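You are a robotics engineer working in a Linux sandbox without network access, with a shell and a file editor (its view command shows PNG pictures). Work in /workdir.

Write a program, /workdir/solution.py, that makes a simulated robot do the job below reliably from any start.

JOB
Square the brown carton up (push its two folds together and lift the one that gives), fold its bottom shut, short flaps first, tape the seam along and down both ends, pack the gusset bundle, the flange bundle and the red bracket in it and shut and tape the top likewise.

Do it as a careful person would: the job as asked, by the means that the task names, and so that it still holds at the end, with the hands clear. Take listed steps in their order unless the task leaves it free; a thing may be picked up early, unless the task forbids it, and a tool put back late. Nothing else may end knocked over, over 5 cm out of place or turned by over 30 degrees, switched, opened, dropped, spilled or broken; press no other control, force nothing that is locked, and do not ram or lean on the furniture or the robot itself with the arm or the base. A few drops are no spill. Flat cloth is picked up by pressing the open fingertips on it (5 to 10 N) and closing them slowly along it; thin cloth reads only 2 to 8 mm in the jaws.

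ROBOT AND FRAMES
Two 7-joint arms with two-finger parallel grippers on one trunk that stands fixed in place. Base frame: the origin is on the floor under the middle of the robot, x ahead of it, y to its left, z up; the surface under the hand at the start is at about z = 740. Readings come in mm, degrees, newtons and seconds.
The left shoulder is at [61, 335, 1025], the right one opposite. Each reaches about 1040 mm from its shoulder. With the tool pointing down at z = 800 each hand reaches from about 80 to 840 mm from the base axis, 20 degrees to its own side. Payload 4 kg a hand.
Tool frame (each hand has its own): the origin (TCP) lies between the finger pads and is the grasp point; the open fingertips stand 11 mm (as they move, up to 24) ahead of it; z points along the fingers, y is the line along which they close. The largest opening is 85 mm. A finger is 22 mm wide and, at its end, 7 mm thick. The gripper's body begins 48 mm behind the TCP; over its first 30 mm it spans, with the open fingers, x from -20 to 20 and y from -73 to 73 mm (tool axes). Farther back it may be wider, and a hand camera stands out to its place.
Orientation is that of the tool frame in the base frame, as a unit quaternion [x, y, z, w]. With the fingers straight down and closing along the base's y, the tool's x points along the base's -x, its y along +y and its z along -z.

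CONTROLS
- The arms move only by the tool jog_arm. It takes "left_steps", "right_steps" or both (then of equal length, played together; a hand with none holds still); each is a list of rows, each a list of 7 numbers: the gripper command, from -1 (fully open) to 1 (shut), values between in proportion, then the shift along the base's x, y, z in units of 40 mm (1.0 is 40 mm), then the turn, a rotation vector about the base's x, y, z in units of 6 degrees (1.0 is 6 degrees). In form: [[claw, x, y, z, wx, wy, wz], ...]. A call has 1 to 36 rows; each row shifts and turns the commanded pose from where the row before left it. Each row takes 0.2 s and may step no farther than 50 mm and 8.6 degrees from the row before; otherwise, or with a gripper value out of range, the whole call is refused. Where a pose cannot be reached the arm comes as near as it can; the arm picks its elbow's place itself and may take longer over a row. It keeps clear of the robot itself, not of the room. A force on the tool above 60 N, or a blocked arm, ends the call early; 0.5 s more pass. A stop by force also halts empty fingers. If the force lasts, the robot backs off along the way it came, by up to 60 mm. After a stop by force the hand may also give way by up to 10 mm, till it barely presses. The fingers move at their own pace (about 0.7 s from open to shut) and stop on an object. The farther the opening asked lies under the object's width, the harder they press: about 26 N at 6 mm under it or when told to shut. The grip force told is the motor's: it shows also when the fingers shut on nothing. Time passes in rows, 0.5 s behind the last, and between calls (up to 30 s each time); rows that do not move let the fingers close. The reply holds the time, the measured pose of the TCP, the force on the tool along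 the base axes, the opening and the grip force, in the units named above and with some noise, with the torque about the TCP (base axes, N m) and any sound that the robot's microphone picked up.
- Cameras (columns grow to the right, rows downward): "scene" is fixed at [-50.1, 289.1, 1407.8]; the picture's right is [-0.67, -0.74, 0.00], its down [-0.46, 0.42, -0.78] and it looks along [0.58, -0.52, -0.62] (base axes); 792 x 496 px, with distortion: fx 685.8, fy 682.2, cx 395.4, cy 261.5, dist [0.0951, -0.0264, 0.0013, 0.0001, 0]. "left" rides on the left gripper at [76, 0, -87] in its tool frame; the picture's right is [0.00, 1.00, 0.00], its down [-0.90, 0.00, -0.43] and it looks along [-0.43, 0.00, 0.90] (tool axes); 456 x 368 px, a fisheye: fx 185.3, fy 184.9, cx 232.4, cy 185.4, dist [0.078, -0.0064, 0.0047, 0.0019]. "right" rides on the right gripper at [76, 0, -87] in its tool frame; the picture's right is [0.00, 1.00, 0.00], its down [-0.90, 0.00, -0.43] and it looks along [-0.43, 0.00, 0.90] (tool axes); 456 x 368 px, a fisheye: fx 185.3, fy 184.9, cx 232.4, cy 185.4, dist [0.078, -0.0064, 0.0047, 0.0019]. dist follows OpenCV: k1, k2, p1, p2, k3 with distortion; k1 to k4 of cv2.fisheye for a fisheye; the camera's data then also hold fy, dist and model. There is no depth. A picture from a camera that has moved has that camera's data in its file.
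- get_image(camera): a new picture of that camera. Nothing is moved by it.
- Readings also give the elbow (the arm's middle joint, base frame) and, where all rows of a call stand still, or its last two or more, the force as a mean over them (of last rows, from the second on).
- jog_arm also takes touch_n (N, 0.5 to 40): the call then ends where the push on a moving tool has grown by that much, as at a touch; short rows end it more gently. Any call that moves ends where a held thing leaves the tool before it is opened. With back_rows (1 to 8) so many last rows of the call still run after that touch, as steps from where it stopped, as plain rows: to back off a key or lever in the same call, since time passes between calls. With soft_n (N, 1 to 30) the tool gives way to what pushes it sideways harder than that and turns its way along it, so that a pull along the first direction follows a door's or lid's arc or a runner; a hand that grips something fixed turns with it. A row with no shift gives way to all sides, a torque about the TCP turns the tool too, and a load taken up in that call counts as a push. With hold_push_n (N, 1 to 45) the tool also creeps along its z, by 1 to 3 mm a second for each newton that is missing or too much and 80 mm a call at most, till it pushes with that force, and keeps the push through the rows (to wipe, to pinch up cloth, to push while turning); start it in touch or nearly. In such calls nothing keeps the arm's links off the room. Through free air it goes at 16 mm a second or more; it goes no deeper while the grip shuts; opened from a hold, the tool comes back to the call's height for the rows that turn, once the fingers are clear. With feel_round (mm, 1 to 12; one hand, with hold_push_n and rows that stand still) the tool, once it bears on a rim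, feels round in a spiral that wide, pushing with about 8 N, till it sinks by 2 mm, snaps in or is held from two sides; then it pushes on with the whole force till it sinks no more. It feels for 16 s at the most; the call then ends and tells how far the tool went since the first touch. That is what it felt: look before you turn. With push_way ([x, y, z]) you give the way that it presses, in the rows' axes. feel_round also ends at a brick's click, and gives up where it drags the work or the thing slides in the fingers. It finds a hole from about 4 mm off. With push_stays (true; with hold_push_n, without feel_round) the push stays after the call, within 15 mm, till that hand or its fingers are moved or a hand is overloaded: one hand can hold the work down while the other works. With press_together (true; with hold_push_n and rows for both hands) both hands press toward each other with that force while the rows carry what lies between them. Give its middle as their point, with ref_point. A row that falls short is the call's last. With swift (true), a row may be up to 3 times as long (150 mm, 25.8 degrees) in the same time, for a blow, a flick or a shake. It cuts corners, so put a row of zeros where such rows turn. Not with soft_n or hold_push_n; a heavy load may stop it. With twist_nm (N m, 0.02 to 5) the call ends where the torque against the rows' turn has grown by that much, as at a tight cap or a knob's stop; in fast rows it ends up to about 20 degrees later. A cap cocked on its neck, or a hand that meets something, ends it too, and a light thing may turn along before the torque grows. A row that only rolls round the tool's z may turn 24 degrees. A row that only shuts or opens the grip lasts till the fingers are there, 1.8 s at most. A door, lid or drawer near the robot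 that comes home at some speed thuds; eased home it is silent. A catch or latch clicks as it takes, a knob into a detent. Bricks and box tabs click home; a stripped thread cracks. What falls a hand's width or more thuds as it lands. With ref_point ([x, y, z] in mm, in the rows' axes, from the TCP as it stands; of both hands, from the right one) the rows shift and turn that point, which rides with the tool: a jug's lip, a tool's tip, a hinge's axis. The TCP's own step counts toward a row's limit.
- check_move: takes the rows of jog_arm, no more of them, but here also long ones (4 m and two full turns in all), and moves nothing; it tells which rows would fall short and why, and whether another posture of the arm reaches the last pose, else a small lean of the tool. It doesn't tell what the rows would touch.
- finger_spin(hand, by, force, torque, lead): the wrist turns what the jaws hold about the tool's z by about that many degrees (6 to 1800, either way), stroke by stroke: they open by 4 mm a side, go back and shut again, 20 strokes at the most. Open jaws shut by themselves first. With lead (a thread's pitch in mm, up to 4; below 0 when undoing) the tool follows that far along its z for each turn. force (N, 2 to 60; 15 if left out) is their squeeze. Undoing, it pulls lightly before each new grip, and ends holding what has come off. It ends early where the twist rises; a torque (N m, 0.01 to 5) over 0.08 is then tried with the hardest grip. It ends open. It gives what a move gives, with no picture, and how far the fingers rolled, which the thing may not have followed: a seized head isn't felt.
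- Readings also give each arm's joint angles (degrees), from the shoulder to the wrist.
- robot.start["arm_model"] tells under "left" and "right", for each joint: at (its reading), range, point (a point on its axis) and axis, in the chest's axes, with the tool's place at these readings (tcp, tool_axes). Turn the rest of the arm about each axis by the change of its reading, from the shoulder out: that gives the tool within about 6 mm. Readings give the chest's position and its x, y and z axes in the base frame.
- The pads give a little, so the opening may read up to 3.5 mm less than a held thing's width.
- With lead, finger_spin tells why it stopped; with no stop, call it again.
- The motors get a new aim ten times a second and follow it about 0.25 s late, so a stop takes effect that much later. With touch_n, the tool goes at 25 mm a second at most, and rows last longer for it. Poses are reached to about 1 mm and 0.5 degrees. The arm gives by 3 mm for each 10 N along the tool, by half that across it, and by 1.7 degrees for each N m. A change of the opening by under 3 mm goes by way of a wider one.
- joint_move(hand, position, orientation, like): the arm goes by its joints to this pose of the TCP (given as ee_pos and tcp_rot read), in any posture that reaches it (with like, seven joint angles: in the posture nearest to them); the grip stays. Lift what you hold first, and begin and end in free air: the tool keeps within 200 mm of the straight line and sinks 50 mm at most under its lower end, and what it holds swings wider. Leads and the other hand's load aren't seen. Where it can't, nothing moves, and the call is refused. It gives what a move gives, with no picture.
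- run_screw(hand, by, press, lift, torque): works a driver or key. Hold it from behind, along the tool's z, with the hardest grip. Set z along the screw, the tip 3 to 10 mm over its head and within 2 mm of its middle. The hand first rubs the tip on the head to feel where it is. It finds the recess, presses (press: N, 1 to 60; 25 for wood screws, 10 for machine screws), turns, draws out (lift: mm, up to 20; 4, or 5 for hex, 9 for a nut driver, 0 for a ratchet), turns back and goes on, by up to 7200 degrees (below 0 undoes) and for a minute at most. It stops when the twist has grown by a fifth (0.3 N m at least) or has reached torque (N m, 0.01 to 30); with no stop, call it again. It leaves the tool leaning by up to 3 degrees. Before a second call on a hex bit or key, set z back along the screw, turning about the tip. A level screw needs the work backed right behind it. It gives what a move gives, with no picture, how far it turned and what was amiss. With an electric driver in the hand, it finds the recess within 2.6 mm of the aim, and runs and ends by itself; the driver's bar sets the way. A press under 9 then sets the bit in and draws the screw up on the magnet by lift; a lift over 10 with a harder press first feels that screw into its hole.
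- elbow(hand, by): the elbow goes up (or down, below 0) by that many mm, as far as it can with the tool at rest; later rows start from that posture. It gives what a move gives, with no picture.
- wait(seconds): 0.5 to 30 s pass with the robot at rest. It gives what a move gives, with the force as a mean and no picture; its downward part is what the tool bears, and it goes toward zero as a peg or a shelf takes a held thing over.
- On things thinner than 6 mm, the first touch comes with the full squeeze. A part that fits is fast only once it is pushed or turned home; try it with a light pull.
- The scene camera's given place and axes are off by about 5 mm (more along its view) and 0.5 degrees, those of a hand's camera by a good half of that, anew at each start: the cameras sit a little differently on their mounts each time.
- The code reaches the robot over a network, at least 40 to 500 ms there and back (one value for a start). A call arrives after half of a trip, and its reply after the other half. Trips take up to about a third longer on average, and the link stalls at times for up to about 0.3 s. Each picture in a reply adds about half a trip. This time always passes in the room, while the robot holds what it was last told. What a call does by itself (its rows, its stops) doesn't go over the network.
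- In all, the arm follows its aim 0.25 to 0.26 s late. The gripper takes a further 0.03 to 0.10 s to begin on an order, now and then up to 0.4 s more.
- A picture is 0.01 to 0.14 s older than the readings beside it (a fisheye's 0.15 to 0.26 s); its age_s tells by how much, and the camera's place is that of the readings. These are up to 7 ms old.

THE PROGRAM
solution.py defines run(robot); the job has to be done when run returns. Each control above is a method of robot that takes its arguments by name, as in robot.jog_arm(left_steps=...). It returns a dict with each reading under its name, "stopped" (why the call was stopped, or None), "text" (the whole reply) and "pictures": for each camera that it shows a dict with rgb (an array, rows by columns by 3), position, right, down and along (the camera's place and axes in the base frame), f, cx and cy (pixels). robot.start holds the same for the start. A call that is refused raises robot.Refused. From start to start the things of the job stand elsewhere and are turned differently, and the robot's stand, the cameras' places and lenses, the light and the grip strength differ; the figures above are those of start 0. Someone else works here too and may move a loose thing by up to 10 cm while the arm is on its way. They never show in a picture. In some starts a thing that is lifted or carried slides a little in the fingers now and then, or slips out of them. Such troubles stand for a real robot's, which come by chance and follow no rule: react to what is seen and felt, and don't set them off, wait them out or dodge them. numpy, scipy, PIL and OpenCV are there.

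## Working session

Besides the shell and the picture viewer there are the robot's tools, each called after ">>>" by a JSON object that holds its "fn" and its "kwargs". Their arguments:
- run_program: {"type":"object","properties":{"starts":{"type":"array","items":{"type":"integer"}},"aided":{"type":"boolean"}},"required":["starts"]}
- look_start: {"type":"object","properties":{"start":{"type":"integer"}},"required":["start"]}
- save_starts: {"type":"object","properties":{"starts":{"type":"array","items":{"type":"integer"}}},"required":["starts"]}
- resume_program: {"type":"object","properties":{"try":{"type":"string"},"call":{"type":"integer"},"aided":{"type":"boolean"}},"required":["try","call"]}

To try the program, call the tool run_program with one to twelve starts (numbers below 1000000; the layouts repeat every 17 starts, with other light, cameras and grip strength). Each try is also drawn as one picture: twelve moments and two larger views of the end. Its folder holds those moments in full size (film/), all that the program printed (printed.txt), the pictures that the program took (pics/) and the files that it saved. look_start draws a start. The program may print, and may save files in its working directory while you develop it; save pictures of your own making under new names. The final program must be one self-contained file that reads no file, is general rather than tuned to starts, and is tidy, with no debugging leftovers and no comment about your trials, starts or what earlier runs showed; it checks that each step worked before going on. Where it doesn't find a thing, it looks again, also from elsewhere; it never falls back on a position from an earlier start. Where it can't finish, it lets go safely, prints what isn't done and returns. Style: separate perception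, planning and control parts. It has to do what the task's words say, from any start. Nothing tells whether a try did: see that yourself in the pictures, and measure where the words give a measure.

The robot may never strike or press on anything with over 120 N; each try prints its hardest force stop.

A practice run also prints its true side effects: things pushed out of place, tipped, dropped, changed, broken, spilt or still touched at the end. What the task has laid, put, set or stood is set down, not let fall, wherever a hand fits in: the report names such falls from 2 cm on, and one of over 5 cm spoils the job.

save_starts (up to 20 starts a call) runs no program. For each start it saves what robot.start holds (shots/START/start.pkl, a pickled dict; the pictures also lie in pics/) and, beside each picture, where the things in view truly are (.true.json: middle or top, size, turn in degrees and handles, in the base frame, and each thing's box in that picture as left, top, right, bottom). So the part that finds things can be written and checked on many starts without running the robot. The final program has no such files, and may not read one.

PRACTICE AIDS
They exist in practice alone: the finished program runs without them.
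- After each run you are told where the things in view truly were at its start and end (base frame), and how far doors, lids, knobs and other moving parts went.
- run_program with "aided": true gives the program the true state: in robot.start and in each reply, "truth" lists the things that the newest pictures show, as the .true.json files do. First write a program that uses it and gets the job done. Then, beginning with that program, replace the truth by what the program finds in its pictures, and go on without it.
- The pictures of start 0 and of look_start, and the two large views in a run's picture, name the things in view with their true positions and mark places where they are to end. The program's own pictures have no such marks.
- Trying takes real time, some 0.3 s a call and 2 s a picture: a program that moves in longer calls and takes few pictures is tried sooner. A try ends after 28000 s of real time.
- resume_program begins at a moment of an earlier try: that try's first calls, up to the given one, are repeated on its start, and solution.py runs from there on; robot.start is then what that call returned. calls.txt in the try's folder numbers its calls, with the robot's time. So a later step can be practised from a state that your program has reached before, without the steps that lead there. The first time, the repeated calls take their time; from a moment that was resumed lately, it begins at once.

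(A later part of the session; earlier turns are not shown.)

>>> {"fn": "run_program", "kwargs": {"starts": [37,50,43,39,41,42], "aided": true}}

```text
start 37: the program ran to its end; ended at 1493 s after 548 calls; force stops 0; side effects: none; picture: runs/058_start37/film.png
truly, at the start (base frame, mm): brown carton middle [408.0, -134.0, 742.0], turned -112.0 degrees; gusset bundle middle [585.0, 104.0, 754.0], turned 91.0 degrees; brown carton inside top [369.0, -118.0, 818.0], turned -112.0 degrees; flange bundle middle [490.0, 102.0, 757.0], turned 91.0 degrees; red bracket middle [395.0, 100.0, 763.0], turned 91.0 degrees; green goods tray middle [490.0, 102.0, 745.0], turned 91.0 degrees; carton leaflet middle [699.0, -200.0, 873.0], turned -88.0 degrees; brown carton back top flap middle [433.0, -305.0, 751.0], turned to 0.0 degrees (shut 90.0, open 0.0); brown carton front top flap middle [488.0, -166.0, 742.0], turned to 0.0 degrees (shut 90.0, open 0.0); brown carton left top flap middle [498.0, -132.0, 748.0], turned to 0.0 degrees (shut 90.0, open 0.0); brown carton back wall middle [353.0, -273.0, 751.0], turned to 178.0 degrees (shut 90.0, open 0.0); brown carton left wall middle [421.0, -101.0, 748.0], turned to 2.0 degrees (shut 90.0, open 0.0); brown carton left bottom flap middle [345.0, -71.0, 748.0], turned to 0.0 degrees (shut 90.0, open 0.0); brown carton back bottom flap middle [272.0, -241.0, 751.0], turned to 0.0 degrees (shut 90.0, open 0.0); brown carton front bottom flap middle [328.0, -102.0, 742.0], turned to 0.0 degrees (shut 90.0, open 0.0); brown carton right bottom flap middle [263.0, -275.0, 744.0], turned to -0.0 degrees (shut 90.0, open 0.0)
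truly, at the end (base frame, mm): brown carton middle [397.0, -148.0, 864.0], turned -140.0 degrees; gusset bundle middle [585.0, 104.0, 754.0], turned 91.0 degrees; brown carton inside top [446.0, -207.0, 906.0], turned -140.0 degrees; flange bundle middle [490.0, 102.0, 757.0], turned 91.0 degrees; red bracket middle [395.0, 100.0, 763.0], turned 91.0 degrees; brown carton front bottom flap middle [421.0, -177.0, 912.0], turned to 90.7 degrees (shut 90.0, open 0.0); brown carton right bottom flap middle [389.0, -256.0, 903.0], turned to 98.3 degrees (shut 90.0, open 0.0); brown carton back bottom flap middle [469.0, -238.0, 912.0], turned to 90.7 degrees (shut 90.0, open 0.0); brown carton left bottom flap middle [502.0, -160.0, 903.0], turned to 97.6 degrees (shut 90.0, open 0.0); brown carton right wall middle [359.0, -279.0, 864.0], turned to 89.0 degrees (shut 90.0, open 0.0); brown carton back wall middle [493.0, -268.0, 864.0], turned to 91.0 degrees (shut 90.0, open 0.0); brown carton left wall middle [531.0, -137.0, 864.0], turned to 89.0 degrees (shut 90.0, open 0.0); brown carton right top flap middle [359.0, -279.0, 782.0], turned to -0.0 degrees (shut 90.0, open 0.0); brown carton front top flap middle [397.0, -148.0, 778.0], turned to 0.9 degrees (shut 90.0, open 0.0); brown carton left top flap middle [531.0, -137.0, 782.0], turned to -0.0 degrees (shut 90.0, open 0.0); green goods tray middle [490.0, 102.0, 745.0], turned 91.0 degrees
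truly, parts that move: brown carton back top flap turns from 90 (shut) to 0 (open) degrees: 0 at the start, 0 to 3.3 on the way, 0.4 at the end; brown carton front top flap turns from 90 (shut) to 0 (open) degrees: 0 at the start, -1.8 to 1.6 on the way, 0.9 at the end; brown carton left top flap turns from 90 (shut) to 0 (open) degrees: 0 at the start, 0 to 0 on the way, -0 at the end; brown carton back wall turns from 90 (shut) to 0 (open) degrees: 178 at the start, 45 to 178 on the way, 91 at the end; brown carton left wall turns from 90 (shut) to 0 (open) degrees: 2 at the start, 2 to 135 on the way, 89 at the end; brown carton left bottom flap turns from 90 (shut) to 0 (open) degrees: 0 at the start, 0 to 156.5 on the way, 97.6 at the end; brown carton back bottom flap turns from 90 (shut) to 0 (open) degrees: 0 at the start, 0 to 90.8 on the way, 90.7 at the end; brown carton front bottom flap turns from 90 (shut) to 0 (open) degrees: 0 at the start, 0 to 90.8 on the way, 90.7 at the end
Trying to tape the bottom: the carton does not stay where it was seen.
Not yet done: tape the bottom.
Trying to tape the bottom: the carton does not stay where it was seen.
Not yet done: tape the bottom.
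Trying to tape the bottom: the carton does not stay where it was seen.
Not yet done: tape the bottom.
Trying to tape the bottom: the carton does not stay where it was seen.
Not yet done: tape the bottom.
Trying to tape the bottom: the carton does not stay where it was seen.
Not yet done: tape the bottom.
Not done: tape the bottom, put the tape gun back after the bottom, turn it over, pack the gusset bundle, pack the flange bundle, pack the red bracket, fold the short top flaps, fold the long top flaps, tape the top, put the tape gun back after the top.

start 50: the program ran to its end; ended at 1397 s after 551 calls; force stops 0; side effects: none; picture: runs/058_start50/film.png
truly, at the start (base frame, mm): brown carton middle [396.0, -166.0, 742.0], turned -109.0 degrees; gusset bundle middle [680.0, 192.0, 754.0], turned 90.0 degrees; brown carton inside top [356.0, -152.0, 818.0], turned -109.0 degrees; flange bundle middle [585.0, 192.0, 757.0], turned 90.0 degrees; red bracket middle [490.0, 192.0, 763.0], turned 90.0 degrees; green goods tray middle [585.0, 192.0, 745.0], turned 90.0 degrees; brown carton front top flap middle [477.0, -194.0, 742.0], turned to 0.0 degrees (shut 90.0, open 0.0); brown carton left top flap middle [485.0, -160.0, 748.0], turned to 0.0 degrees (shut 90.0, open 0.0); brown carton back top flap middle [428.0, -336.0, 751.0], turned to 0.0 degrees (shut 90.0, open 0.0); brown carton left wall middle [407.0, -132.0, 748.0], turned to 2.0 degrees (shut 90.0, open 0.0); brown carton back wall middle [346.0, -307.0, 751.0], turned to 178.0 degrees (shut 90.0, open 0.0); carton leaflet middle [732.0, -151.0, 873.0], turned -95.0 degrees; brown carton left bottom flap middle [329.0, -105.0, 748.0], turned to 0.0 degrees (shut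 90.0, open 0.0); brown carton front bottom flap middle [314.0, -137.0, 742.0], turned to 0.0 degrees (shut 90.0, open 0.0); brown carton back bottom flap middle [265.0, -278.0, 751.0], turned to 0.0 degrees (shut 90.0, open 0.0); red tape gun middle [482.0, -547.0, 769.0], turned -14.0 degrees
truly, at the end (base frame, mm): brown carton middle [389.0, -155.0, 864.0], turned -141.0 degrees; gusset bundle middle [680.0, 192.0, 754.0], turned 90.0 degrees; brown carton inside top [437.0, -215.0, 906.0], turned -141.0 degrees; flange bundle middle [585.0, 192.0, 757.0], turned 90.0 degrees; red bracket middle [490.0, 192.0, 763.0], turned 90.0 degrees; brown carton front bottom flap middle [413.0, -185.0, 912.0], turned to 90.8 degrees (shut 90.0, open 0.0); brown carton right bottom flap middle [380.0, -261.0, 903.0], turned to 97.8 degrees (shut 90.0, open 0.0); brown carton back bottom flap middle [461.0, -245.0, 912.0], turned to 90.8 degrees (shut 90.0, open 0.0); brown carton left bottom flap middle [495.0, -168.0, 903.0], turned to 98.0 degrees (shut 90.0, open 0.0); brown carton right wall middle [350.0, -285.0, 864.0], turned to 89.8 degrees (shut 90.0, open 0.0); brown carton back wall middle [485.0, -275.0, 864.0], turned to 90.2 degrees (shut 90.0, open 0.0); brown carton left wall middle [524.0, -145.0, 864.0], turned to 89.8 degrees (shut 90.0, open 0.0); brown carton right top flap middle [350.0, -285.0, 782.0], turned to -0.0 degrees (shut 90.0, open 0.0); brown carton front top flap middle [389.0, -155.0, 778.0], turned to 0.0 degrees (shut 90.0, open 0.0); brown carton left top flap middle [524.0, -145.0, 782.0], turned to 0.0 degrees (shut 90.0, open 0.0); green goods tray middle [585.0, 192.0, 745.0], turned 90.0 degrees
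truly, parts that move: brown carton front top flap turns from 90 (shut) to 0 (open) degrees: 0 at the start, -1.5 to 1.4 on the way, 0 at the end; brown carton left top flap turns from 90 (shut) to 0 (open) degrees: 0 at the start, 0 to 0 on the way, 0 at the end; brown carton back top flap turns from 90 (shut) to 0 (open) degrees: 0 at the start, 0 to 2.8 on the way, 1.5 at the end; brown carton left wall turns from 90 (shut) to 0 (open) degrees: 2 at the start, 2 to 135 on the way, 89.8 at the end; brown carton back wall turns from 90 (shut) to 0 (open) degrees: 178 at the start, 45 to 178 on the way, 90.2 at the end; brown carton left bottom flap turns from 90 (shut) to 0 (open) degrees: 0 at the start, 0 to 157.5 on the way, 98 at the end; brown carton front bottom flap turns from 90 (shut) to 0 (open) degrees: 0 at the start, 0 to 90.9 on the way, 90.8 at the end; brown carton back bottom flap turns from 90 (shut) to 0 (open) degrees: 0 at the start, 0 to 90.8 on the way, 90.8 at the end
Trying to tape the bottom: the carton does not stay where it was seen.
Not yet done: tape the bottom.
Trying to tape the bottom: the carton does not stay where it was seen.
Not yet done: tape the bottom.
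Trying to tape the bottom: the carton does not stay where it was seen.
Not yet done: tape the bottom.
Trying to tape the bottom: the carton does not stay where it was seen.
Not yet done: tape the bottom.
Trying to tape the bottom: the carton does not stay where it was seen.
Not yet done: tape the bottom.
Not done: tape the bottom, put the tape gun back after the bottom, turn it over, pack the gusset bundle, pack the flange bundle, pack the red bracket, fold the short top flaps, fold the long top flaps, tape the top, put the tape gun back after the top.

start 43: the program ran to its end; ended at 1505 s after 548 calls; force stops 0; side effects: none; picture: runs/058_start43/film.png
truly, at the start (base frame, mm): gusset bundle middle [365.0, 288.0, 754.0], turned -141.0 degrees; brown carton inside top [395.0, -109.0, 818.0], turned -110.0 degrees; flange bundle middle [424.0, 215.0, 757.0], turned -141.0 degrees; red bracket middle [484.0, 141.0, 763.0], turned -141.0 degrees; brown carton back top flap middle [466.0, -293.0, 751.0], turned to 0.0 degrees (shut 90.0, open 0.0); green goods tray middle [424.0, 215.0, 745.0], turned -141.0 degrees; brown carton back wall middle [384.0, -264.0, 751.0], turned to 178.0 degrees (shut 90.0, open 0.0); brown carton right top flap middle [450.0, -325.0, 744.0], turned to -0.0 degrees (shut 90.0, open 0.0); brown carton front top flap middle [516.0, -152.0, 742.0], turned to 0.0 degrees (shut 90.0, open 0.0); brown carton left top flap middle [524.0, -118.0, 748.0], turned to 0.0 degrees (shut 90.0, open 0.0); brown carton right wall middle [372.0, -297.0, 744.0], turned to 2.0 degrees (shut 90.0, open 0.0); brown carton left wall middle [446.0, -90.0, 748.0], turned to 2.0 degrees (shut 90.0, open 0.0); brown carton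 back bottom flap middle [303.0, -235.0, 751.0], turned to 0.0 degrees (shut 90.0, open 0.0); brown carton right bottom flap middle [295.0, -270.0, 744.0], turned to -0.0 degrees (shut 90.0, open 0.0); brown carton front bottom flap middle [353.0, -94.0, 742.0], turned to 0.0 degrees (shut 90.0, open 0.0); brown carton left bottom flap middle [369.0, -62.0, 748.0], turned to 0.0 degrees (shut 90.0, open 0.0)
truly, at the end (base frame, mm): brown carton middle [377.0, -163.0, 864.0], turned -139.0 degrees; gusset bundle middle [365.0, 288.0, 754.0], turned -141.0 degrees; brown carton inside top [427.0, -222.0, 906.0], turned -139.0 degrees; flange bundle middle [424.0, 215.0, 757.0], turned -141.0 degrees; red bracket middle [484.0, 141.0, 763.0], turned -141.0 degrees; brown carton front bottom flap middle [402.0, -192.0, 912.0], turned to 90.6 degrees (shut 90.0, open 0.0); brown carton right bottom flap middle [370.0, -272.0, 904.0], turned to 97.0 degrees (shut 90.0, open 0.0); brown carton back bottom flap middle [449.0, -253.0, 912.0], turned to 90.6 degrees (shut 90.0, open 0.0); brown carton left bottom flap middle [481.0, -174.0, 904.0], turned to 96.1 degrees (shut 90.0, open 0.0); brown carton right wall middle [341.0, -296.0, 864.0], turned to 88.6 degrees (shut 90.0, open 0.0); brown carton back wall middle [474.0, -282.0, 864.0], turned to 91.4 degrees (shut 90.0, open 0.0); brown carton left wall middle [510.0, -150.0, 864.0], turned to 88.6 degrees (shut 90.0, open 0.0); brown carton right top flap middle [340.0, -296.0, 782.0], turned to -0.0 degrees (shut 90.0, open 0.0); brown carton front top flap middle [378.0, -164.0, 778.0], turned to 1.7 degrees (shut 90.0, open 0.0); brown carton back top flap middle [474.0, -282.0, 778.0], turned to 0.3 degrees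 (shut 90.0, open 0.0); brown carton left top flap middle [510.0, -150.0, 782.0], turned to -0.0 degrees (shut 90.0, open 0.0)
truly, parts that move: brown carton back top flap turns from 90 (shut) to 0 (open) degrees: 0 at the start, -0.1 to 3.1 on the way, 0.3 at the end; brown carton back wall turns from 90 (shut) to 0 (open) degrees: 178 at the start, 45 to 178 on the way, 91.4 at the end; brown carton right top flap turns from 90 (shut) to 0 (open) degrees: -0 at the start, -0 to -0 on the way, -0 at the end; brown carton front top flap turns from 90 (shut) to 0 (open) degrees: 0 at the start, -1 to 1.9 on the way, 1.7 at the end; brown carton left top flap turns from 90 (shut) to 0 (open) degrees: 0 at the start, 0 to 0 on the way, -0 at the end; brown carton right wall turns from 90 (shut) to 0 (open) degrees: 2 at the start, 2 to 135 on the way, 88.6 at the end; brown carton left wall turns from 90 (shut) to 0 (open) degrees: 2 at the start, 2 to 135 on the way, 88.6 at the end; brown carton back bottom flap turns from 90 (shut) to 0 (open) degrees: 0 at the start, 0 to 90.7 on the way, 90.6 at the end
Trying to tape the bottom: the carton does not stay where it was seen.
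Not yet done: tape the bottom.
Trying to tape the bottom: the carton does not stay where it was seen.
Not yet done: tape the bottom.
Trying to tape the bottom: the carton does not stay where it was seen.
Not yet done: tape the bottom.
Trying to tape the bottom: the carton does not stay where it was seen.
Not yet done: tape the bottom.
Trying to tape the bottom: the carton does not stay where it was seen.
Not yet done: tape the bottom.
Not done: tape the bottom, put the tape gun back after the bottom, turn it over, pack the gusset bundle, pack the flange bundle, pack the red bracket, fold the short top flaps, fold the long top flaps, tape the top, put the tape gun back after the top.

start 39: the program ran to its end; ended at 899 s after 334 calls; force stops 1, the hardest at 62 N; side effects: pc carton front top is still touched; picture: runs/058_start39/film.png
truly, at the start (base frame, mm): gusset bundle middle [555.0, 228.0, 754.0], turned 137.0 degrees; brown carton inside top [451.0, -157.0, 818.0], turned -108.0 degrees; flange bundle middle [491.0, 158.0, 757.0], turned 137.0 degrees; red bracket middle [427.0, 88.0, 763.0], turned 137.0 degrees; brown carton back wall middle [443.0, -312.0, 751.0], turned to 178.0 degrees (shut 90.0, open 0.0); brown carton back top flap middle [525.0, -339.0, 751.0], turned to 0.0 degrees (shut 90.0, open 0.0); brown carton right wall middle [432.0, -346.0, 744.0], turned to 2.0 degrees (shut 90.0, open 0.0); brown carton back bottom flap middle [361.0, -285.0, 751.0], turned to 0.0 degrees (shut 90.0, open 0.0); brown carton right top flap middle [510.0, -371.0, 744.0], turned to -0.0 degrees (shut 90.0, open 0.0); brown carton right bottom flap middle [354.0, -319.0, 744.0], turned to -0.0 degrees (shut 90.0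, open 0.0); brown carton front top flap middle [573.0, -197.0, 742.0], turned to 0.0 degrees (shut 90.0, open 0.0); brown carton left wall middle [502.0, -137.0, 748.0], turned to 2.0 degrees (shut 90.0, open 0.0); brown carton front bottom flap middle [409.0, -142.0, 742.0], turned to 0.0 degrees (shut 90.0, open 0.0); brown carton left top flap middle [580.0, -163.0, 748.0], turned to 0.0 degrees (shut 90.0, open 0.0); brown carton left bottom flap middle [424.0, -110.0, 748.0], turned to 0.0 degrees (shut 90.0, open 0.0); green goods tray middle [491.0, 158.0, 745.0], turned 137.0 degrees
truly, at the end (base frame, mm): brown carton middle [136.0, -385.0, 864.0], turned -133.0 degrees; gusset bundle middle [555.0, 228.0, 754.0], turned 137.0 degrees; brown carton inside top [192.0, -438.0, 906.0], turned -133.0 degrees; flange bundle middle [491.0, 158.0, 757.0], turned 137.0 degrees; red bracket middle [427.0, 88.0, 763.0], turned 137.0 degrees; brown carton left bottom flap middle [242.0, -385.0, 904.0], turned to 96.0 degrees (shut 90.0, open 0.0); brown carton left wall middle [268.0, -357.0, 864.0], turned to 89.0 degrees (shut 90.0, open 0.0); brown carton front bottom flap middle [164.0, -412.0, 914.0], turned to 86.9 degrees (shut 90.0, open 0.0); brown carton back bottom flap middle [219.0, -466.0, 914.0], turned to 86.9 degrees (shut 90.0, open 0.0); brown carton left top flap middle [268.0, -358.0, 782.0], turned to 0.8 degrees (shut 90.0, open 0.0); green goods tray middle [491.0, 158.0, 745.0], turned 137.0 degrees; brown carton back wall middle [247.0, -492.0, 864.0], turned to 91.0 degrees (shut 90.0, open 0.0); brown carton right bottom flap middle [141.0, -493.0, 904.0], turned to 97.0 degrees (shut 90.0, open 0.0); brown carton back top flap middle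 [247.0, -492.0, 778.0], turned to -0.1 degrees (shut 90.0, open 0.0); red tape gun middle [444.0, -495.0, 769.0], turned -16.0 degrees; brown carton right wall middle [115.0, -520.0, 864.0], turned to 89.0 degrees (shut 90.0, open 0.0)
truly, parts that move: brown carton back wall turns from 90 (shut) to 0 (open) degrees: 178 at the start, 45 to 178 on the way, 91 at the end; brown carton back top flap turns from 90 (shut) to 0 (open) degrees: 0 at the start, -0.3 to 1.7 on the way, -0.1 at the end; brown carton right wall turns from 90 (shut) to 0 (open) degrees: 2 at the start, 2 to 135 on the way, 89 at the end; brown carton back bottom flap turns from 90 (shut) to 0 (open) degrees: 0 at the start, 0 to 91.6 on the way, 86.9 at the end; brown carton right top flap turns from 90 (shut) to 0 (open) degrees: -0 at the start, -0 to 1.5 on the way, 0.8 at the end; brown carton right bottom flap turns from 90 (shut) to 0 (open) degrees: -0 at the start, -0 to 160.6 on the way, 97 at the end; brown carton front top flap turns from 90 (shut) to 0 (open) degrees: 0 at the start, -0.3 to 4.2 on the way, 0.5 at the end; brown carton left wall turns from 90 (shut) to 0 (open) degrees: 2 at the start, 2 to 135 on the way, 89 at the end
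Trying to tape the bottom: a hand was stopped (stopped in row 28 (right hand): the force on the tool passed its limit at 62 N (the readings are from after the stop); the commanded pose is now the measured one).
Trying to tape the bottom: the carton is not to be seen.
Not yet done: tape the bottom.
Trying to tape the bottom: the carton is not to be seen.
Trying to tape the bottom: the carton is not to be seen.
Not yet done: tape the bottom.
Trying to tape the bottom: the carton is not to be seen.
Trying to tape the bottom: the carton is not to be seen.
Not yet done: tape the bottom.
Trying to tape the bottom: the carton is not to be seen.
Trying to tape the bottom: the carton is not to be seen.
Not yet done: tape the bottom.
Trying to tape the bottom: the carton is not to be seen.
Trying to tape the bottom: the carton is not to be seen.
Not yet done: tape the bottom.
Not done: tape the bottom, put the tape gun back after the bottom, turn it over, pack the gusset bundle, pack the flange bundle, pack the red bracket, fold the short top flaps, fold the long top flaps, tape the top, put the tape gun back after the top.

start 41: the program ran to its end; ended at 1380 s after 542 calls; force stops 0; side effects: none; picture: runs/058_start41/film.png
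truly, at the start (base frame, mm): brown carton middle [493.0, -79.0, 742.0], turned -66.0 degrees; gusset bundle middle [508.0, 214.0, 754.0], turned -106.0 degrees; brown carton inside top [455.0, -97.0, 818.0], turned -66.0 degrees; flange bundle middle [599.0, 189.0, 757.0], turned -106.0 degrees; red bracket middle [691.0, 163.0, 763.0], turned -106.0 degrees; brown carton back wall middle [555.0, -216.0, 751.0], turned to 178.0 degrees (shut 90.0, open 0.0); brown carton back bottom flap middle [477.0, -251.0, 751.0], turned to 0.0 degrees (shut 90.0, open 0.0); brown carton right wall middle [570.0, -248.0, 744.0], turned to 2.0 degrees (shut 90.0, open 0.0); brown carton back top flap middle [634.0, -180.0, 751.0], turned to 0.0 degrees (shut 90.0, open 0.0); brown carton left wall middle [479.0, -47.0, 748.0], turned to 2.0 degrees (shut 90.0, open 0.0); brown carton right bottom flap middle [495.0, -282.0, 744.0], turned to -0.0 degrees (shut 90.0, open 0.0); brown carton front bottom flap middle [415.0, -115.0, 742.0], turned to 0.0 degrees (shut 90.0, open 0.0); green goods tray middle [599.0, 189.0, 745.0], turned -106.0 degrees; brown carton left bottom flap middle [404.0, -81.0, 748.0], turned to 0.0 degrees (shut 90.0, open 0.0); brown carton front top flap middle [572.0, -44.0, 742.0], turned to 0.0 degrees (shut 90.0, open 0.0); brown carton left top flap middle [554.0, -13.0, 748.0], turned to 0.0 degrees (shut 90.0, open 0.0)
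truly, at the end (base frame, mm): brown carton middle [378.0, -162.0, 864.0], turned -139.0 degrees; gusset bundle middle [508.0, 214.0, 754.0], turned -106.0 degrees; brown carton inside top [428.0, -220.0, 906.0], turned -139.0 degrees; flange bundle middle [599.0, 189.0, 757.0], turned -106.0 degrees; red bracket middle [691.0, 163.0, 763.0], turned -106.0 degrees; brown carton front bottom flap middle [403.0, -191.0, 912.0], turned to 90.6 degrees (shut 90.0, open 0.0); brown carton right bottom flap middle [372.0, -269.0, 904.0], turned to 97.1 degrees (shut 90.0, open 0.0); brown carton back bottom flap middle [453.0, -250.0, 912.0], turned to 90.7 degrees (shut 90.0, open 0.0); brown carton left bottom flap middle [483.0, -171.0, 904.0], turned to 95.9 degrees (shut 90.0, open 0.0); brown carton back wall middle [478.0, -279.0, 864.0], turned to 90.8 degrees (shut 90.0, open 0.0); brown carton left wall middle [512.0, -147.0, 864.0], turned to 89.2 degrees (shut 90.0, open 0.0); brown carton left top flap middle [512.0, -147.0, 782.0], turned to -0.0 degrees (shut 90.0, open 0.0); green goods tray middle [599.0, 189.0, 745.0], turned -106.0 degrees
truly, parts that move: brown carton back wall turns from 90 (shut) to 0 (open) degrees: 178 at the start, 45 to 178 on the way, 90.8 at the end; brown carton back bottom flap turns from 90 (shut) to 0 (open) degrees: 0 at the start, 0 to 90.8 on the way, 90.7 at the end; brown carton right wall turns from 90 (shut) to 0 (open) degrees: 2 at the start, 2 to 135 on the way, 89.2 at the end; brown carton back top flap turns from 90 (shut) to 0 (open) degrees: 0 at the start, 0 to 3.5 on the way, -0 at the end; brown carton left wall turns from 90 (shut) to 0 (open) degrees: 2 at the start, 2 to 135 on the way, 89.2 at the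 end; brown carton right bottom flap turns from 90 (shut) to 0 (open) degrees: -0 at the start, -0 to 159 on the way, 97.1 at the end; brown carton front bottom flap turns from 90 (shut) to 0 (open) degrees: 0 at the start, 0 to 90.8 on the way, 90.6 at the end; brown carton left bottom flap turns from 90 (shut) to 0 (open) degrees: 0 at the start, 0 to 158.7 on the way, 95.9 at the end
Trying to tape the bottom: the carton does not stay where it was seen.
Not yet done: tape the bottom.
Trying to tape the bottom: the carton does not stay where it was seen.
Not yet done: tape the bottom.
Trying to tape the bottom: the carton does not stay where it was seen.
Not yet done: tape the bottom.
Trying to tape the bottom: the carton does not stay where it was seen.
Not yet done: tape the bottom.
Trying to tape the bottom: the carton does not stay where it was seen.
Not yet done: tape the bottom.
Not done: tape the bottom, put the tape gun back after the bottom, turn it over, pack the gusset bundle, pack the flange bundle, pack the red bracket, fold the short top flaps, fold the long top flaps, tape the top, put the tape gun back after the top.

start 42: the program ran to its end; ended at 1186 s after 460 calls; force stops 0; side effects: none; picture: runs/058_start42/film.png
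truly, at the start (base frame, mm): brown carton middle [501.0, -230.0, 742.0], turned -95.0 degrees; gusset bundle middle [507.0, 219.0, 754.0], turned -172.0 degrees; brown carton inside top [459.0, -226.0, 818.0], turned -95.0 degrees; flange bundle middle [521.0, 125.0, 757.0], turned -172.0 degrees; red bracket middle [534.0, 31.0, 763.0], turned -172.0 degrees; green goods tray middle [521.0, 125.0, 745.0], turned -172.0 degrees; brown carton left wall middle [504.0, -195.0, 748.0], turned to 2.0 degrees (shut 90.0, open 0.0); brown carton left bottom flap middle [422.0, -187.0, 748.0], turned to 0.0 degrees (shut 90.0, open 0.0); brown carton front bottom flap middle [415.0, -222.0, 742.0], turned to 0.0 degrees (shut 90.0, open 0.0); brown carton back wall middle [488.0, -379.0, 751.0], turned to 178.0 degrees (shut 90.0, open 0.0); brown carton left top flap middle [586.0, -202.0, 748.0], turned to 0.0 degrees (shut 90.0, open 0.0); brown carton back bottom flap middle [402.0, -371.0, 751.0], turned to 0.0 degrees (shut 90.0, open 0.0); brown carton front top flap middle [587.0, -237.0, 742.0], turned to 0.0 degrees (shut 90.0, open 0.0); brown carton back top flap middle [574.0, -386.0, 751.0], turned to 0.0 degrees (shut 90.0, open 0.0); brown carton right wall middle [484.0, -414.0, 744.0], turned to 2.0 degrees (shut 90.0, open 0.0); brown carton right bottom flap middle [402.0, -407.0, 744.0], turned to -0.0 degrees (shut 90.0, open 0.0)
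truly, at the end (base frame, mm): brown carton middle [274.0, -53.0, 864.0], turned -119.0 degrees; gusset bundle middle [507.0, 219.0, 754.0], turned -172.0 degrees; brown carton inside top [341.0, -90.0, 906.0], turned -119.0 degrees; flange bundle middle [521.0, 125.0, 757.0], turned -172.0 degrees; red bracket middle [534.0, 31.0, 763.0], turned -172.0 degrees; brown carton front bottom flap middle [307.0, -72.0, 912.0], turned to 90.9 degrees (shut 90.0, open 0.0); brown carton right bottom flap middle [306.0, -155.0, 902.0], turned to 98.8 degrees (shut 90.0, open 0.0); brown carton back bottom flap middle [375.0, -108.0, 912.0], turned to 90.8 degrees (shut 90.0, open 0.0); brown carton left bottom flap middle [377.0, -25.0, 903.0], turned to 98.0 degrees (shut 90.0, open 0.0); brown carton right wall middle [288.0, -188.0, 864.0], turned to 90.1 degrees (shut 90.0, open 0.0); brown carton back wall middle [409.0, -127.0, 864.0], turned to 89.9 degrees (shut 90.0, open 0.0); brown carton left wall middle [395.0, 8.0, 864.0], turned to 90.1 degrees (shut 90.0, open 0.0); brown carton right top flap middle [288.0, -188.0, 782.0], turned to -0.0 degrees (shut 90.0, open 0.0); brown carton back top flap middle [410.0, -127.0, 778.0], turned to -1.2 degrees (shut 90.0, open 0.0); brown carton left top flap middle [395.0, 7.0, 782.0], turned to 1.3 degrees (shut 90.0, open 0.0); green goods tray middle [521.0, 125.0, 745.0], turned -172.0 degrees
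truly, parts that move: brown carton left wall turns from 90 (shut) to 0 (open) degrees: 2 at the start, 2 to 135 on the way, 90.1 at the end; brown carton left bottom flap turns from 90 (shut) to 0 (open) degrees: 0 at the start, 0 to 158.4 on the way, 98 at the end; brown carton front bottom flap turns from 90 (shut) to 0 (open) degrees: 0 at the start, 0 to 90.9 on the way, 90.9 at the end; brown carton back wall turns from 90 (shut) to 0 (open) degrees: 178 at the start, 45 to 178 on the way, 89.9 at the end; brown carton left top flap turns from 90 (shut) to 0 (open) degrees: 0 at the start, 0 to 1.3 on the way, 1.3 at the end; brown carton back bottom flap turns from 90 (shut) to 0 (open) degrees: 0 at the start, 0 to 90.8 on the way, 90.8 at the end; brown carton front top flap turns from 90 (shut) to 0 (open) degrees: 0 at the start, -1.2 to 1.7 on the way, 1.7 at the end; brown carton back top flap turns from 90 (shut) to 0 (open) degrees: 0 at the start, -1.2 to 2.7 on the way, -1.2 at the end
Trying to tape the bottom: the carton does not stay where it was seen.
Not yet done: tape the bottom.
Trying to tape the bottom: the carton does not stay where it was seen.
Not yet done: tape the bottom.
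Trying to tape the bottom: the carton does not stay where it was seen.
Not yet done: tape the bottom.
Trying to tape the bottom: a hand was stopped (stopped in row 8 (right hand): the held thing left the tool; the commanded pose is now the measured one).
Trying to tape the bottom: the carton does not stay where it was seen.
Not yet done: tape the bottom.
Trying to tape the bottom: the tape gun is not seen in the hand.
Trying to tape the bottom: the carton does not stay where it was seen.
Not yet done: tape the bottom.
Not done: tape the bottom, put the tape gun back after the bottom, turn it over, pack the gusset bundle, pack the flange bundle, pack the red bracket, fold the short top flaps, fold the long top flaps, tape the top, put the tape gun back after the top.
```

```bash
cd /workdir; ls; wc -l src/*; ls runs | tail -12
```

```text
__pycache__
build.sh
cam.py
crop.py
dev.py
ds.py
fake.py
fakeall.sh
kin.py
lay.py
lg.sh
lgs.sh
mont.py
off.py
pics
pv.py
runs
shots
show.sh
sm.sh
solution.py
src
st.py
start0
sub.py
sweep.py
t.py
tp.py
v
  119 src/a_base.py
   62 src/b_dims.py
  415 src/c_see.py
  133 src/d_arm.py
  235 src/e_paths.py
  211 src/f_control.py
  498 src/g_steps.py
  111 src/z_dev.py
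 1784 total
055_start1
055_start14
055_start7
055_start8
055_start9
056_start0
058_start37
058_start39
058_start41
058_start42
058_start43
058_start50
```

```bash
cd /workdir; cat src/g_steps.py
```

```text
# =============================================================================================
# The job
# =============================================================================================
OTHER = {"left": "right", "right": "left"}
ATTEMPTS = 5

# act() tries the step; done() looks whether it has worked.
Step = namedtuple("Step", "name act done")


class Worker:
    """What the parts of the job share: the arms, and the carton as it was last seen."""

    def __init__(self, robot):
        self.arms = Arms(robot)
        self.carton, self.shape = at_height(FOLDING_SPOT, LYING), None

    def search(self, hand, around, find, name):
        """Look down at a point, then at points beside it, till find(view, aside) gives something."""
        for aside in np.array([[0, 0, 0], [-30, 130, 0], [-30, -130, 0], [110, 0, 0], [-110, 0, 0]]):
            self.arms.prepare({OTHER[hand]: [parked(OTHER[hand])],
                               hand: [looking(self.arms.model[hand], around + aside)]})
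            found = find(self.arms.view(hand), aside)
            if found:
                return found
        raise Trouble(f"the {name} is not to be seen")

    def look_for_carton(self, *shapes, hand="right"):
        """Find the carton in one of these shapes, the likeliest first."""
        def find(view, aside):
            guess = Place(self.carton.origin + aside / 2, self.carton.yaw)
            return find_carton([view], guess, shapes, 90 if aside.any() else 30)

        self.carton, self.shape = self.search(hand, self.carton.origin, find, "carton")
        return self.shape

    def carton_stayed(self, *hands):
        """Look at the carton from where the hands are: is it about where it was thought to be?"""
        before = self.carton
        found = find_carton([self.arms.view(hand) for hand in hands], before, [self.shape])
        if not found:
            self.look_for_carton(self.shape, hand="left" if self.arms.holds("right") else "right")
            return False
        self.carton, self.shape = found[0], self.shape._replace(shear=found[1].shear)
        return self.carton.agrees(before, 15, 6)

    def reach_carton(self, plan, spot=None):
        """Bring the hands to the first of the steps plan(), once the carton is seen to stay."""
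        for _ in range(3):
            if spot:
                self.slide_to(spot)
            self.arms.prepare(in_turn(plan()))
            if self.carton_stayed(*plan()[0]):
                self.arms.go(plan()[0])
                return plan()[1:]
        raise Trouble("the carton does not stay where it was seen")

    def clamp(self, beside, tight):
        """Come down beside the carton's ends and press on them."""
        self.arms.descend(beside)
        self.arms.play(tight, speed=30)
        if min(END[hand] * self.arms.force(hand) @ self.carton.along for hand in HANDS) < 3:
            self.let_go()
            raise Trouble("the carton is not between the hands")

    def let_go(self):
        """Part the hands from the carton's ends and lift them past it."""
        left, right = (self.arms.pose(hand).p for hand in HANDS)
        self.carton = at_height(Place((left + right) / 2, heading_of(right - left)), self.shape.stance)
        aims = dict(self.arms.aim)
        apart, above = ({hand: shifted(aims[hand], END[hand] * out * self.carton.along + up * Z)
                         for hand in HANDS} for out, up in ((25, 0), (45, 130)))
        if self.arms.move(apart, speed=40):
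            self.arms.go(apart)
        self.arms.go(above)

    def slide_to(self, spot):
        """Slide the standing carton to a spot, unless it is there."""
        goal = at_height(spot, self.shape.stance)
        if self.carton.agrees(goal, 20, 6):
            return

        def plan():
            way = [on_the_way(self.carton, goal, k) for k in np.linspace(0, 1, 7)]
            poses = [(way[0], 138, 115), (way[0], 130, 20), *[(place, 107, 20) for place in way]]
            return [both_hands(clamp_from_above, *pose) for pose in poses]

        beside, tight, *way = self.reach_carton(plan)
        self.clamp(beside, tight)
        self.arms.move(in_turn(way), speed=60, turn=20)
        self.let_go()


class Forming(Worker):
    """Squaring the carton, standing it up and turning it over, and folding its flaps."""

    def square(self):
        arms = self.arms
        if not self.shape:
            self.look_for_carton(FLAT)
        shear = self.shape.shear

        def plan():
            return [lifted(on_folds(self.carton, shear, -16, -16), 100),
                    on_folds(self.carton, shear, -9, -9), *squaring(self.carton, shear)[0]]

        beside, *raising = self.reach_carton(plan)
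        arms.descend(beside)
        arms.play(on_folds(self.carton, shear, *((18, 13) if shear < 10 else (5, 2))), speed=25)
        arms.play(in_turn(raising[:3]), speed=40, rest=2)
        arms.play(in_turn(raising[3:]), speed=60)
        self.carton = squaring(self.carton, shear)[1]
        arms.move({"right": shifted(raising[-1]["right"], 48 * Z + 15 * self.carton.along)}, speed=30)
        arms.move({"right": shifted(arms.aim["right"], 60 * Z),
                   "left": shifted(arms.aim["left"], 100 * Z - 30 * self.carton.along)})

    def is_square(self):
        return self.look_for_carton(*ON_ITS_SIDE).shear > SQUARE_ENOUGH

    def carry(self, stages, spot=None):
        """Clamp the carton between the hands, take it through stages() and set it down."""
        def clamps(stage, half):
            return both_hands(clamp_from_side, stage[0], half, *stage[1:])

        def plan():
            first, *others = stages()
            return [lifted(clamps((*first[:2], first[2] + 15), 145), 110), clamps(first, 135),
                    *[clamps(stage, 105) for stage in (first, *others)]]

        beside, tight, *way, down = self.reach_carton(plan, spot)
        self.clamp(beside, tight)
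        if not self.arms.move(in_turn(way), turn=28):
            self.arms.move(down, speed=15, touch_n=4)
        self.let_go()

    def stand_up(self):
        if self.shape.shear < SQUARE_ENOUGH:
            self.square()
        else:
            self.carry(lambda: standing_up(self.carton, self.shape.shear))

    def is_inverted(self):
        return self.look_for_carton(Shape(INVERTED), *ON_ITS_SIDE).stance == INVERTED

    def turn_over(self):
        if self.shape.stance == LYING:
            self.stand_up()
        else:
            self.carry(lambda: turning_over(self.carton), FOLDING_SPOT)

    def is_upright(self):
        return self.look_for_carton(Shape(UPRIGHT), shut(INVERTED), shut(LYING)).stance == UPRIGHT

    def fold(self, on_flap, start, angle, rest):
        """Fold two facing flaps past `rest`, hold them there to set the creases, and let go."""
        def steps(first, last):
            angles = np.linspace(first, last, int(abs(last - first) / 12) + 2)
            return [both_hands(on_flap, self.carton, a) for a in angles]

        def plan():
            beside = both_hands(on_flap, self.carton, start, 20)
            return [lifted(beside, 95), beside, *steps(start, angle)]

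        beside, *folding = self.reach_carton(plan, FOLDING_SPOT)
        self.arms.descend(beside)
        self.arms.play(in_turn(folding), speed=60)
        self.arms.wait(20)
        self.arms.move(in_turn(steps(angle, rest - 10)), speed=60)
        self.arms.move(lifted(self.arms.aim, 90), speed=150)

    def fold_short(self):
        """The top flaps are not pushed as deep as the bottom ones, for the goods lie under them."""
        deepest = 160 if self.shape.stance == INVERTED else 144
        self.fold(on_short_flap, np.clip(self.shape.short, 0, 70), deepest, SHORT_REST)

    def short_are_folded(self):
        shapes = [Shape(self.shape.stance, 90, short) for short in (SHORT_REST, 60, 30, 0)]
        return self.look_for_carton(*shapes).short > SHORT_REST - 12

    def fold_long(self):
        self.fold(on_long_flap, np.clip(self.shape.long, 0, 30), 96, LONG_REST)

    def long_are_folded(self):
        shapes = [Shape(self.shape.stance, 90, SHORT_REST, long) for long in (LONG_REST, 25, 0)]
        return self.look_for_carton(*shapes).long > LONG_REST - 11


class Taping(Worker):
    """Taking the tape gun, running it over the seam and putting it back."""

    def __init__(self, robot):
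        super().__init__(robot)
        self.gun_near = GUN_SIDE    # where to look for the gun
        self.gun_home = None        # where it was taken from, till it is seen to lie there again
        self.hold = None
        self.light_gap = 20.0

    def tape(self):
        self.slide_to(TAPING_SPOT)
        self.take_gun()
        try:
            self.bring_gun_to_seam()
            self.lay_tape()
        except Trouble:
            self.withdraw()
            raise
        self.put_gun_down()

    def is_taped(self):
        """Look at the seam from above and at both ends; where there is a glare, look once more."""
        def contrasts(*hands):
            return tape_contrasts([self.arms.view(hand) for hand in hands], self.carton)

        ajar = [Shape(self.shape.stance, 90, SHORT_REST, long) for long in (LONG_REST, 75)]
        if not self.look_for_carton(shut(self.shape.stance), *ajar).shut:
            return False
        seen = contrasts("right")
        self.reach_carton(lambda: [both_hands(clamp_from_above, self.carton, 165, 115)])
        seen = np.maximum(seen, contrasts(*HANDS))
        if seen.min() < TAPE_CONTRAST:
            self.look_for_carton(self.shape, hand="left")
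            seen = np.maximum(seen, contrasts("left"))
        return seen.min() >= TAPE_CONTRAST

    def return_gun(self):
        if not self.gun_is_back():
            self.take_gun()
            self.put_gun_down()

    def gun_is_back(self):
        if self.gun_home:
            self.note_gun(self.look_for_gun())
        return not self.gun_home

    def look_for_gun(self):
        return self.search("right", self.gun_near, lambda view, _: find_gun(view), "tape gun")

    def note_gun(self, place):
        if place:
            self.gun_near = place.origin
            if place.agrees(self.gun_home, 25, 15):
                self.gun_home = None

    def take_gun(self):
        arms, grip = self.arms, gun_hold(GRIP_SLANT, -48, 4)
        for _ in range(3):
            place = self.look_for_gun()
            self.gun_near = place.origin
            on_handle = hand_on_gun(gun_on_tip(place, 0), grip, 45)
            arms.prepare({"right": [shifted(on_handle, -110 * on_handle.R[:, 2]), on_handle,
                                    shifted(on_handle, 250 * Z)]})
            seen = find_gun(arms.view("right"))
            if seen and seen.agrees(place, 15, 6):
                break
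        else:
            raise Trouble("the tape gun does not stay where it was seen")
        on_handle = hand_on_gun(gun_on_tip(seen, 0), grip, 45)
        arms.go({"right": shifted(on_handle, -60 * on_handle.R[:, 2])})
        arms.descend({"right": on_handle})
        self.grip_lightly()
        self.gun_home, self.hold = self.gun_home or seen, grip
        # In a light grip the gun droops as it is lifted, till its handle rests against the hand.
        arms.play({"right": [hand_on_gun(gun_on_tip(seen, pitch), grip)._replace(R=on_handle.R)
                             for pitch in (10, 20, 29)]}, speed=60)
        arms.grip("right", 0)
        arms.play({"right": shifted(arms.aim["right"], 120 * Z)})
        self.see_hold()

    def grip_lightly(self):
        gap = self.light_gap
        for _ in range(3):
            self.arms.grip("right", gap)
            if self.arms.squeeze("right") > 7:
                self.light_gap = gap
                return
            gap -= 0.3 * (9 - self.arms.squeeze("right"))
        self.arms.grip("right", 45)
        raise Trouble("the tape gun's handle is not between the fingers")

    def see_hold(self):
        hold = self.arms.holds("right") and find_hold(self.arms.view("right"))
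        if not hold:
            raise Trouble("the tape gun is not seen in the hand")
        self.hold = hold

    def put_gun_down(self):
        """Lay the gun where it was taken from, if the hand still has it."""
        arms = self.arms
        if not self.hold:
            return

        def on_tip(share):
            pitch = max(0.0, slant_of(self.hold) - GRIP_SLANT)
            R = hand_on_gun(gun_on_tip(self.gun_home, pitch), self.hold).R
            return hand_on_gun(gun_on_tip(self.gun_home, share * pitch), self.hold)._replace(R=R)

        if arms.holds("right"):
            arms.go({"right": shifted(on_tip(1), 140 * Z)}, turn=30)
        if arms.holds("right"):
            self.hold = find_hold(arms.view("right")) or self.hold
            arms.go({"right": shifted(on_tip(1), 15 * Z)})
        if arms.holds("right"):
            arms.move({"right": shifted(on_tip(1), -2 * Z)}, speed=30)
            arms.grip("right", self.light_gap)
            arms.move({"right": [on_tip(share) for share in (0.7, 0.4, 0.2, 0.05)]}, speed=50)
        arms.grip("right", 45)
        self.hold, self.gun_near = None, arms.emptied_over["right"]
        if arms.aim["right"].p[2] < BENCH + 100:
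            arms.move({"right": shifted(arms.aim["right"], -110 * arms.aim["right"].R[:, 2])})
            self.note_gun(find_gun(arms.view("right")))

    def withdraw(self):
        """Take the left hand, and the gun, off the carton."""
        arms = self.arms
        arms.rise("left")
        aim, hold = arms.aim["right"], self.hold
        along, _, up = self.carton.local(aim.p + aim.R @ hold.R.T @ (ROLLER - hold.p))
        away = shifted(aim, np.clip(along / 6, -20, 20) * self.carton.along + 10 * Z)
        arms.move({"right": [away, shifted(away, Z * max(0.0, 110 - up))]})

    def hold_shut(self, along):
        """Press both long flaps down with the left hand; that also pins the carton."""
        up = -6
        for _ in range(6):
            self.arms.play({"left": holding_down(self.carton, along, up)}, speed=50)
            push = self.arms.force("left")[2]
            if push > 14:
                return
            up -= np.clip(17 - push, 2, 8)
        raise Trouble("the left hand does not find the carton's top")

    def leave_top(self, along):
        for up, across in ((30, 0), (60, -130)):
            self.arms.go({"left": holding_down(self.carton, along, up, across)}, speed=100)

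    def bring_gun_to_seam(self):
        arms = self.arms
        self.reach_carton(lambda: [{"left": looking(arms.model["left"], self.carton.origin)}])
        if not self.carton.agrees(at_height(TAPING_SPOT, self.shape.stance), 30, 8):
            raise Trouble("the carton has been moved from where it is to be taped")
        arms.prepare({"left": [holding_down(self.carton, 75, 70, -150),
                               holding_down(self.carton, 75, -20)]})
        way = [hand_for_roll(self.carton, roll, self.hold) for roll in TO_SEAM]
        arms.go({"right": way[0]}, turn=30)
        arms.swing_elbow("right", TAPING_SWIVEL)
        arms.play({"right": way[1:]}, speed=150, turn=30)
        self.see_hold()
        if slant_of(self.hold) < 35:
            raise Trouble("the tape gun has turned in the fingers")
        arms.go({"right": hand_for_roll(self.carton, TO_SEAM[-1], self.hold)})

    def lay_tape(self):
        arms = self.arms
        arms.go({"left": holding_down(self.carton, 75, 70)})
        self.hold_shut(75)
        arms.wait(1.5)
        roller = Roller(arms, self.carton, self.hold, TO_SEAM[-1])
        roller.press(*UP_FIRST_END)
        self.leave_top(75)
        roller.press(*ALONG_SEAM)
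        roller.glide(*TO_EDGE)
        arms.go({"left": holding_down(self.carton, 0, 30)})
        self.hold_shut(0)
        roller.glide(*ROUND_EDGE)
        roller.press(*DOWN_SECOND_END)
        arms.heard = ""
        for roll in CUTTING:
            roller.press(roll)
            if "snap" in arms.heard:
                break
        roller.glide(FROM_SEAM[0])
        arms.take_aim_from_readings("right")
        self.leave_top(0)
        arms.go({"left": parked("left")})
        arms.play({"right": [hand_for_roll(self.carton, roll, self.hold) for roll in FROM_SEAM[1:]]},
                  speed=150, turn=30)


class Packing(Worker):
    """Taking the goods and setting them in the carton."""

    def __init__(self, robot):
        super().__init__(robot)
        self.filled = {good.colour: 0.0 for good in GOODS}      # areas seen in the carton
        self.dropped = {}                                       # where a good left the hand

    def pack(self, good):
        self.slide_to(FOLDING_SPOT)
        place, side = self.take_good(good)

        def in_carton(up):
            return in_slot(good, self.carton, side, up)

        try:
            for _ in range(3):
                self.arms.go({"left": in_carton(200)})
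                if self.carton_stayed("left"):
                    break
        except Trouble:
            self.set_down(good, partial(on_good, good, place))
            raise
        self.set_down(good, in_carton)

    def is_packed(self, good):
        self.look_for_carton(Shape(UPRIGHT), hand="left")
        area = area_packed(good.colour, self.arms.view("left"), self.carton)
        if area < self.filled[good.colour] + 600:
            return False
        self.filled[good.colour] = area
        return True

    def take_good(self, good):
        arms, model = self.arms, self.arms.model["left"]

        def find(view, _=None):
            return find_good(good, view, self.carton, self.dropped.get(good))

        for _ in range(3):
            place = self.search("left", self.dropped.get(good, GOODS_SIDE), find, good.name)
            place, side, path = way_to_pack(model, good, place, self.carton)
            arms.prepare({"left": path})
            seen = find(arms.view("left"))
            if seen and good.symmetric:
                seen = Place(seen.origin, nearest_turn(seen.yaw, place.yaw, 180))
            if seen and seen.agrees(place, 15, 8):
                break
        else:
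            raise Trouble(f"the {good.name} does not stay where it was seen")
        arms.go({"left": on_good(good, seen, 45, 72)})
        arms.descend({"left": on_good(good, seen)})
        arms.grip("left", 0, rest=5)
        if not arms.holds("left"):
            raise Trouble(f"the {good.name} is not between the fingers")
        arms.move({"left": [on_good(good, seen, 50), model.raised(on_good(good, seen), CARRY_HEIGHT)]})
        return seen, side

    def set_down(self, good, pose_at):
        """Lower the good through pose_at(height) till it touches, and leave it there."""
        arms = self.arms
        if arms.holds("left"):
            arms.go({"left": pose_at(200)})
        if arms.holds("left"):
            arms.move({"left": [pose_at(95), pose_at(30)]}, speed=80)
        if arms.holds("left"):
            arms.move({"left": pose_at(-8)}, speed=25, touch_n=5)
            arms.move({"left": shifted(arms.aim["left"], Z)._replace(gap=arms.gap("left") + 11)}, rest=4)
        else:
            print(f"The {good.name} has slipped out of the hand.")
            self.dropped[good] = arms.emptied_over["left"]
        arms.move({"left": shifted(arms.aim["left"], -60 * arms.aim["left"].R[:, 2])}, speed=60)
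        arms.go({"left": pose_at(200)}, rest=3)


class Job(Forming, Taping, Packing):
    def steps(self):
        return [Step("square the carton up", self.square, self.is_square),
                Step("stand it bottom up", self.stand_up, self.is_inverted),
                *self.closing("bottom"),
                Step("turn it over", self.turn_over, self.is_upright),
                *[Step(f"pack the {good.name}", partial(self.pack, good), partial(self.is_packed, good))
                  for good in GOODS],
                *self.closing("top")]

    def closing(self, end):
        return [Step(f"fold the short {end} flaps", self.fold_short, self.short_are_folded),
                Step(f"fold the long {end} flaps", self.fold_long, self.long_are_folded),
                Step(f"tape the {end}", self.tape, self.is_taped),
                Step(f"put the tape gun back after the {end}", self.return_gun, self.gun_is_back)]

    def attempt(self, step, part):
        """Run a part of a step, once the gun is out of the hand. Trouble ends with the hands up."""
        try:
            self.put_gun_down()
            return part()
        except (Trouble, self.arms.robot.Refused) as trouble:
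            print(f"Trying to {step.name}: {trouble}.")
            self.arms.rise(*HANDS)
            return False

    def perform(self, step):
        for _ in range(ATTEMPTS):
            self.attempt(step, step.act)
            if self.attempt(step, step.done):
                return True
            print(f"Not yet done: {step.name}.")
        return False


def run(robot):
    job = Job(robot)
    steps = job.steps()
    while steps and job.perform(steps[0]):
        steps.pop(0)
    job.arms.rise(*HANDS)
    if steps:
        print("Not done: " + ", ".join(step.name for step in steps) + ".")
    else:
        print("The carton is packed, shut and taped.")
```

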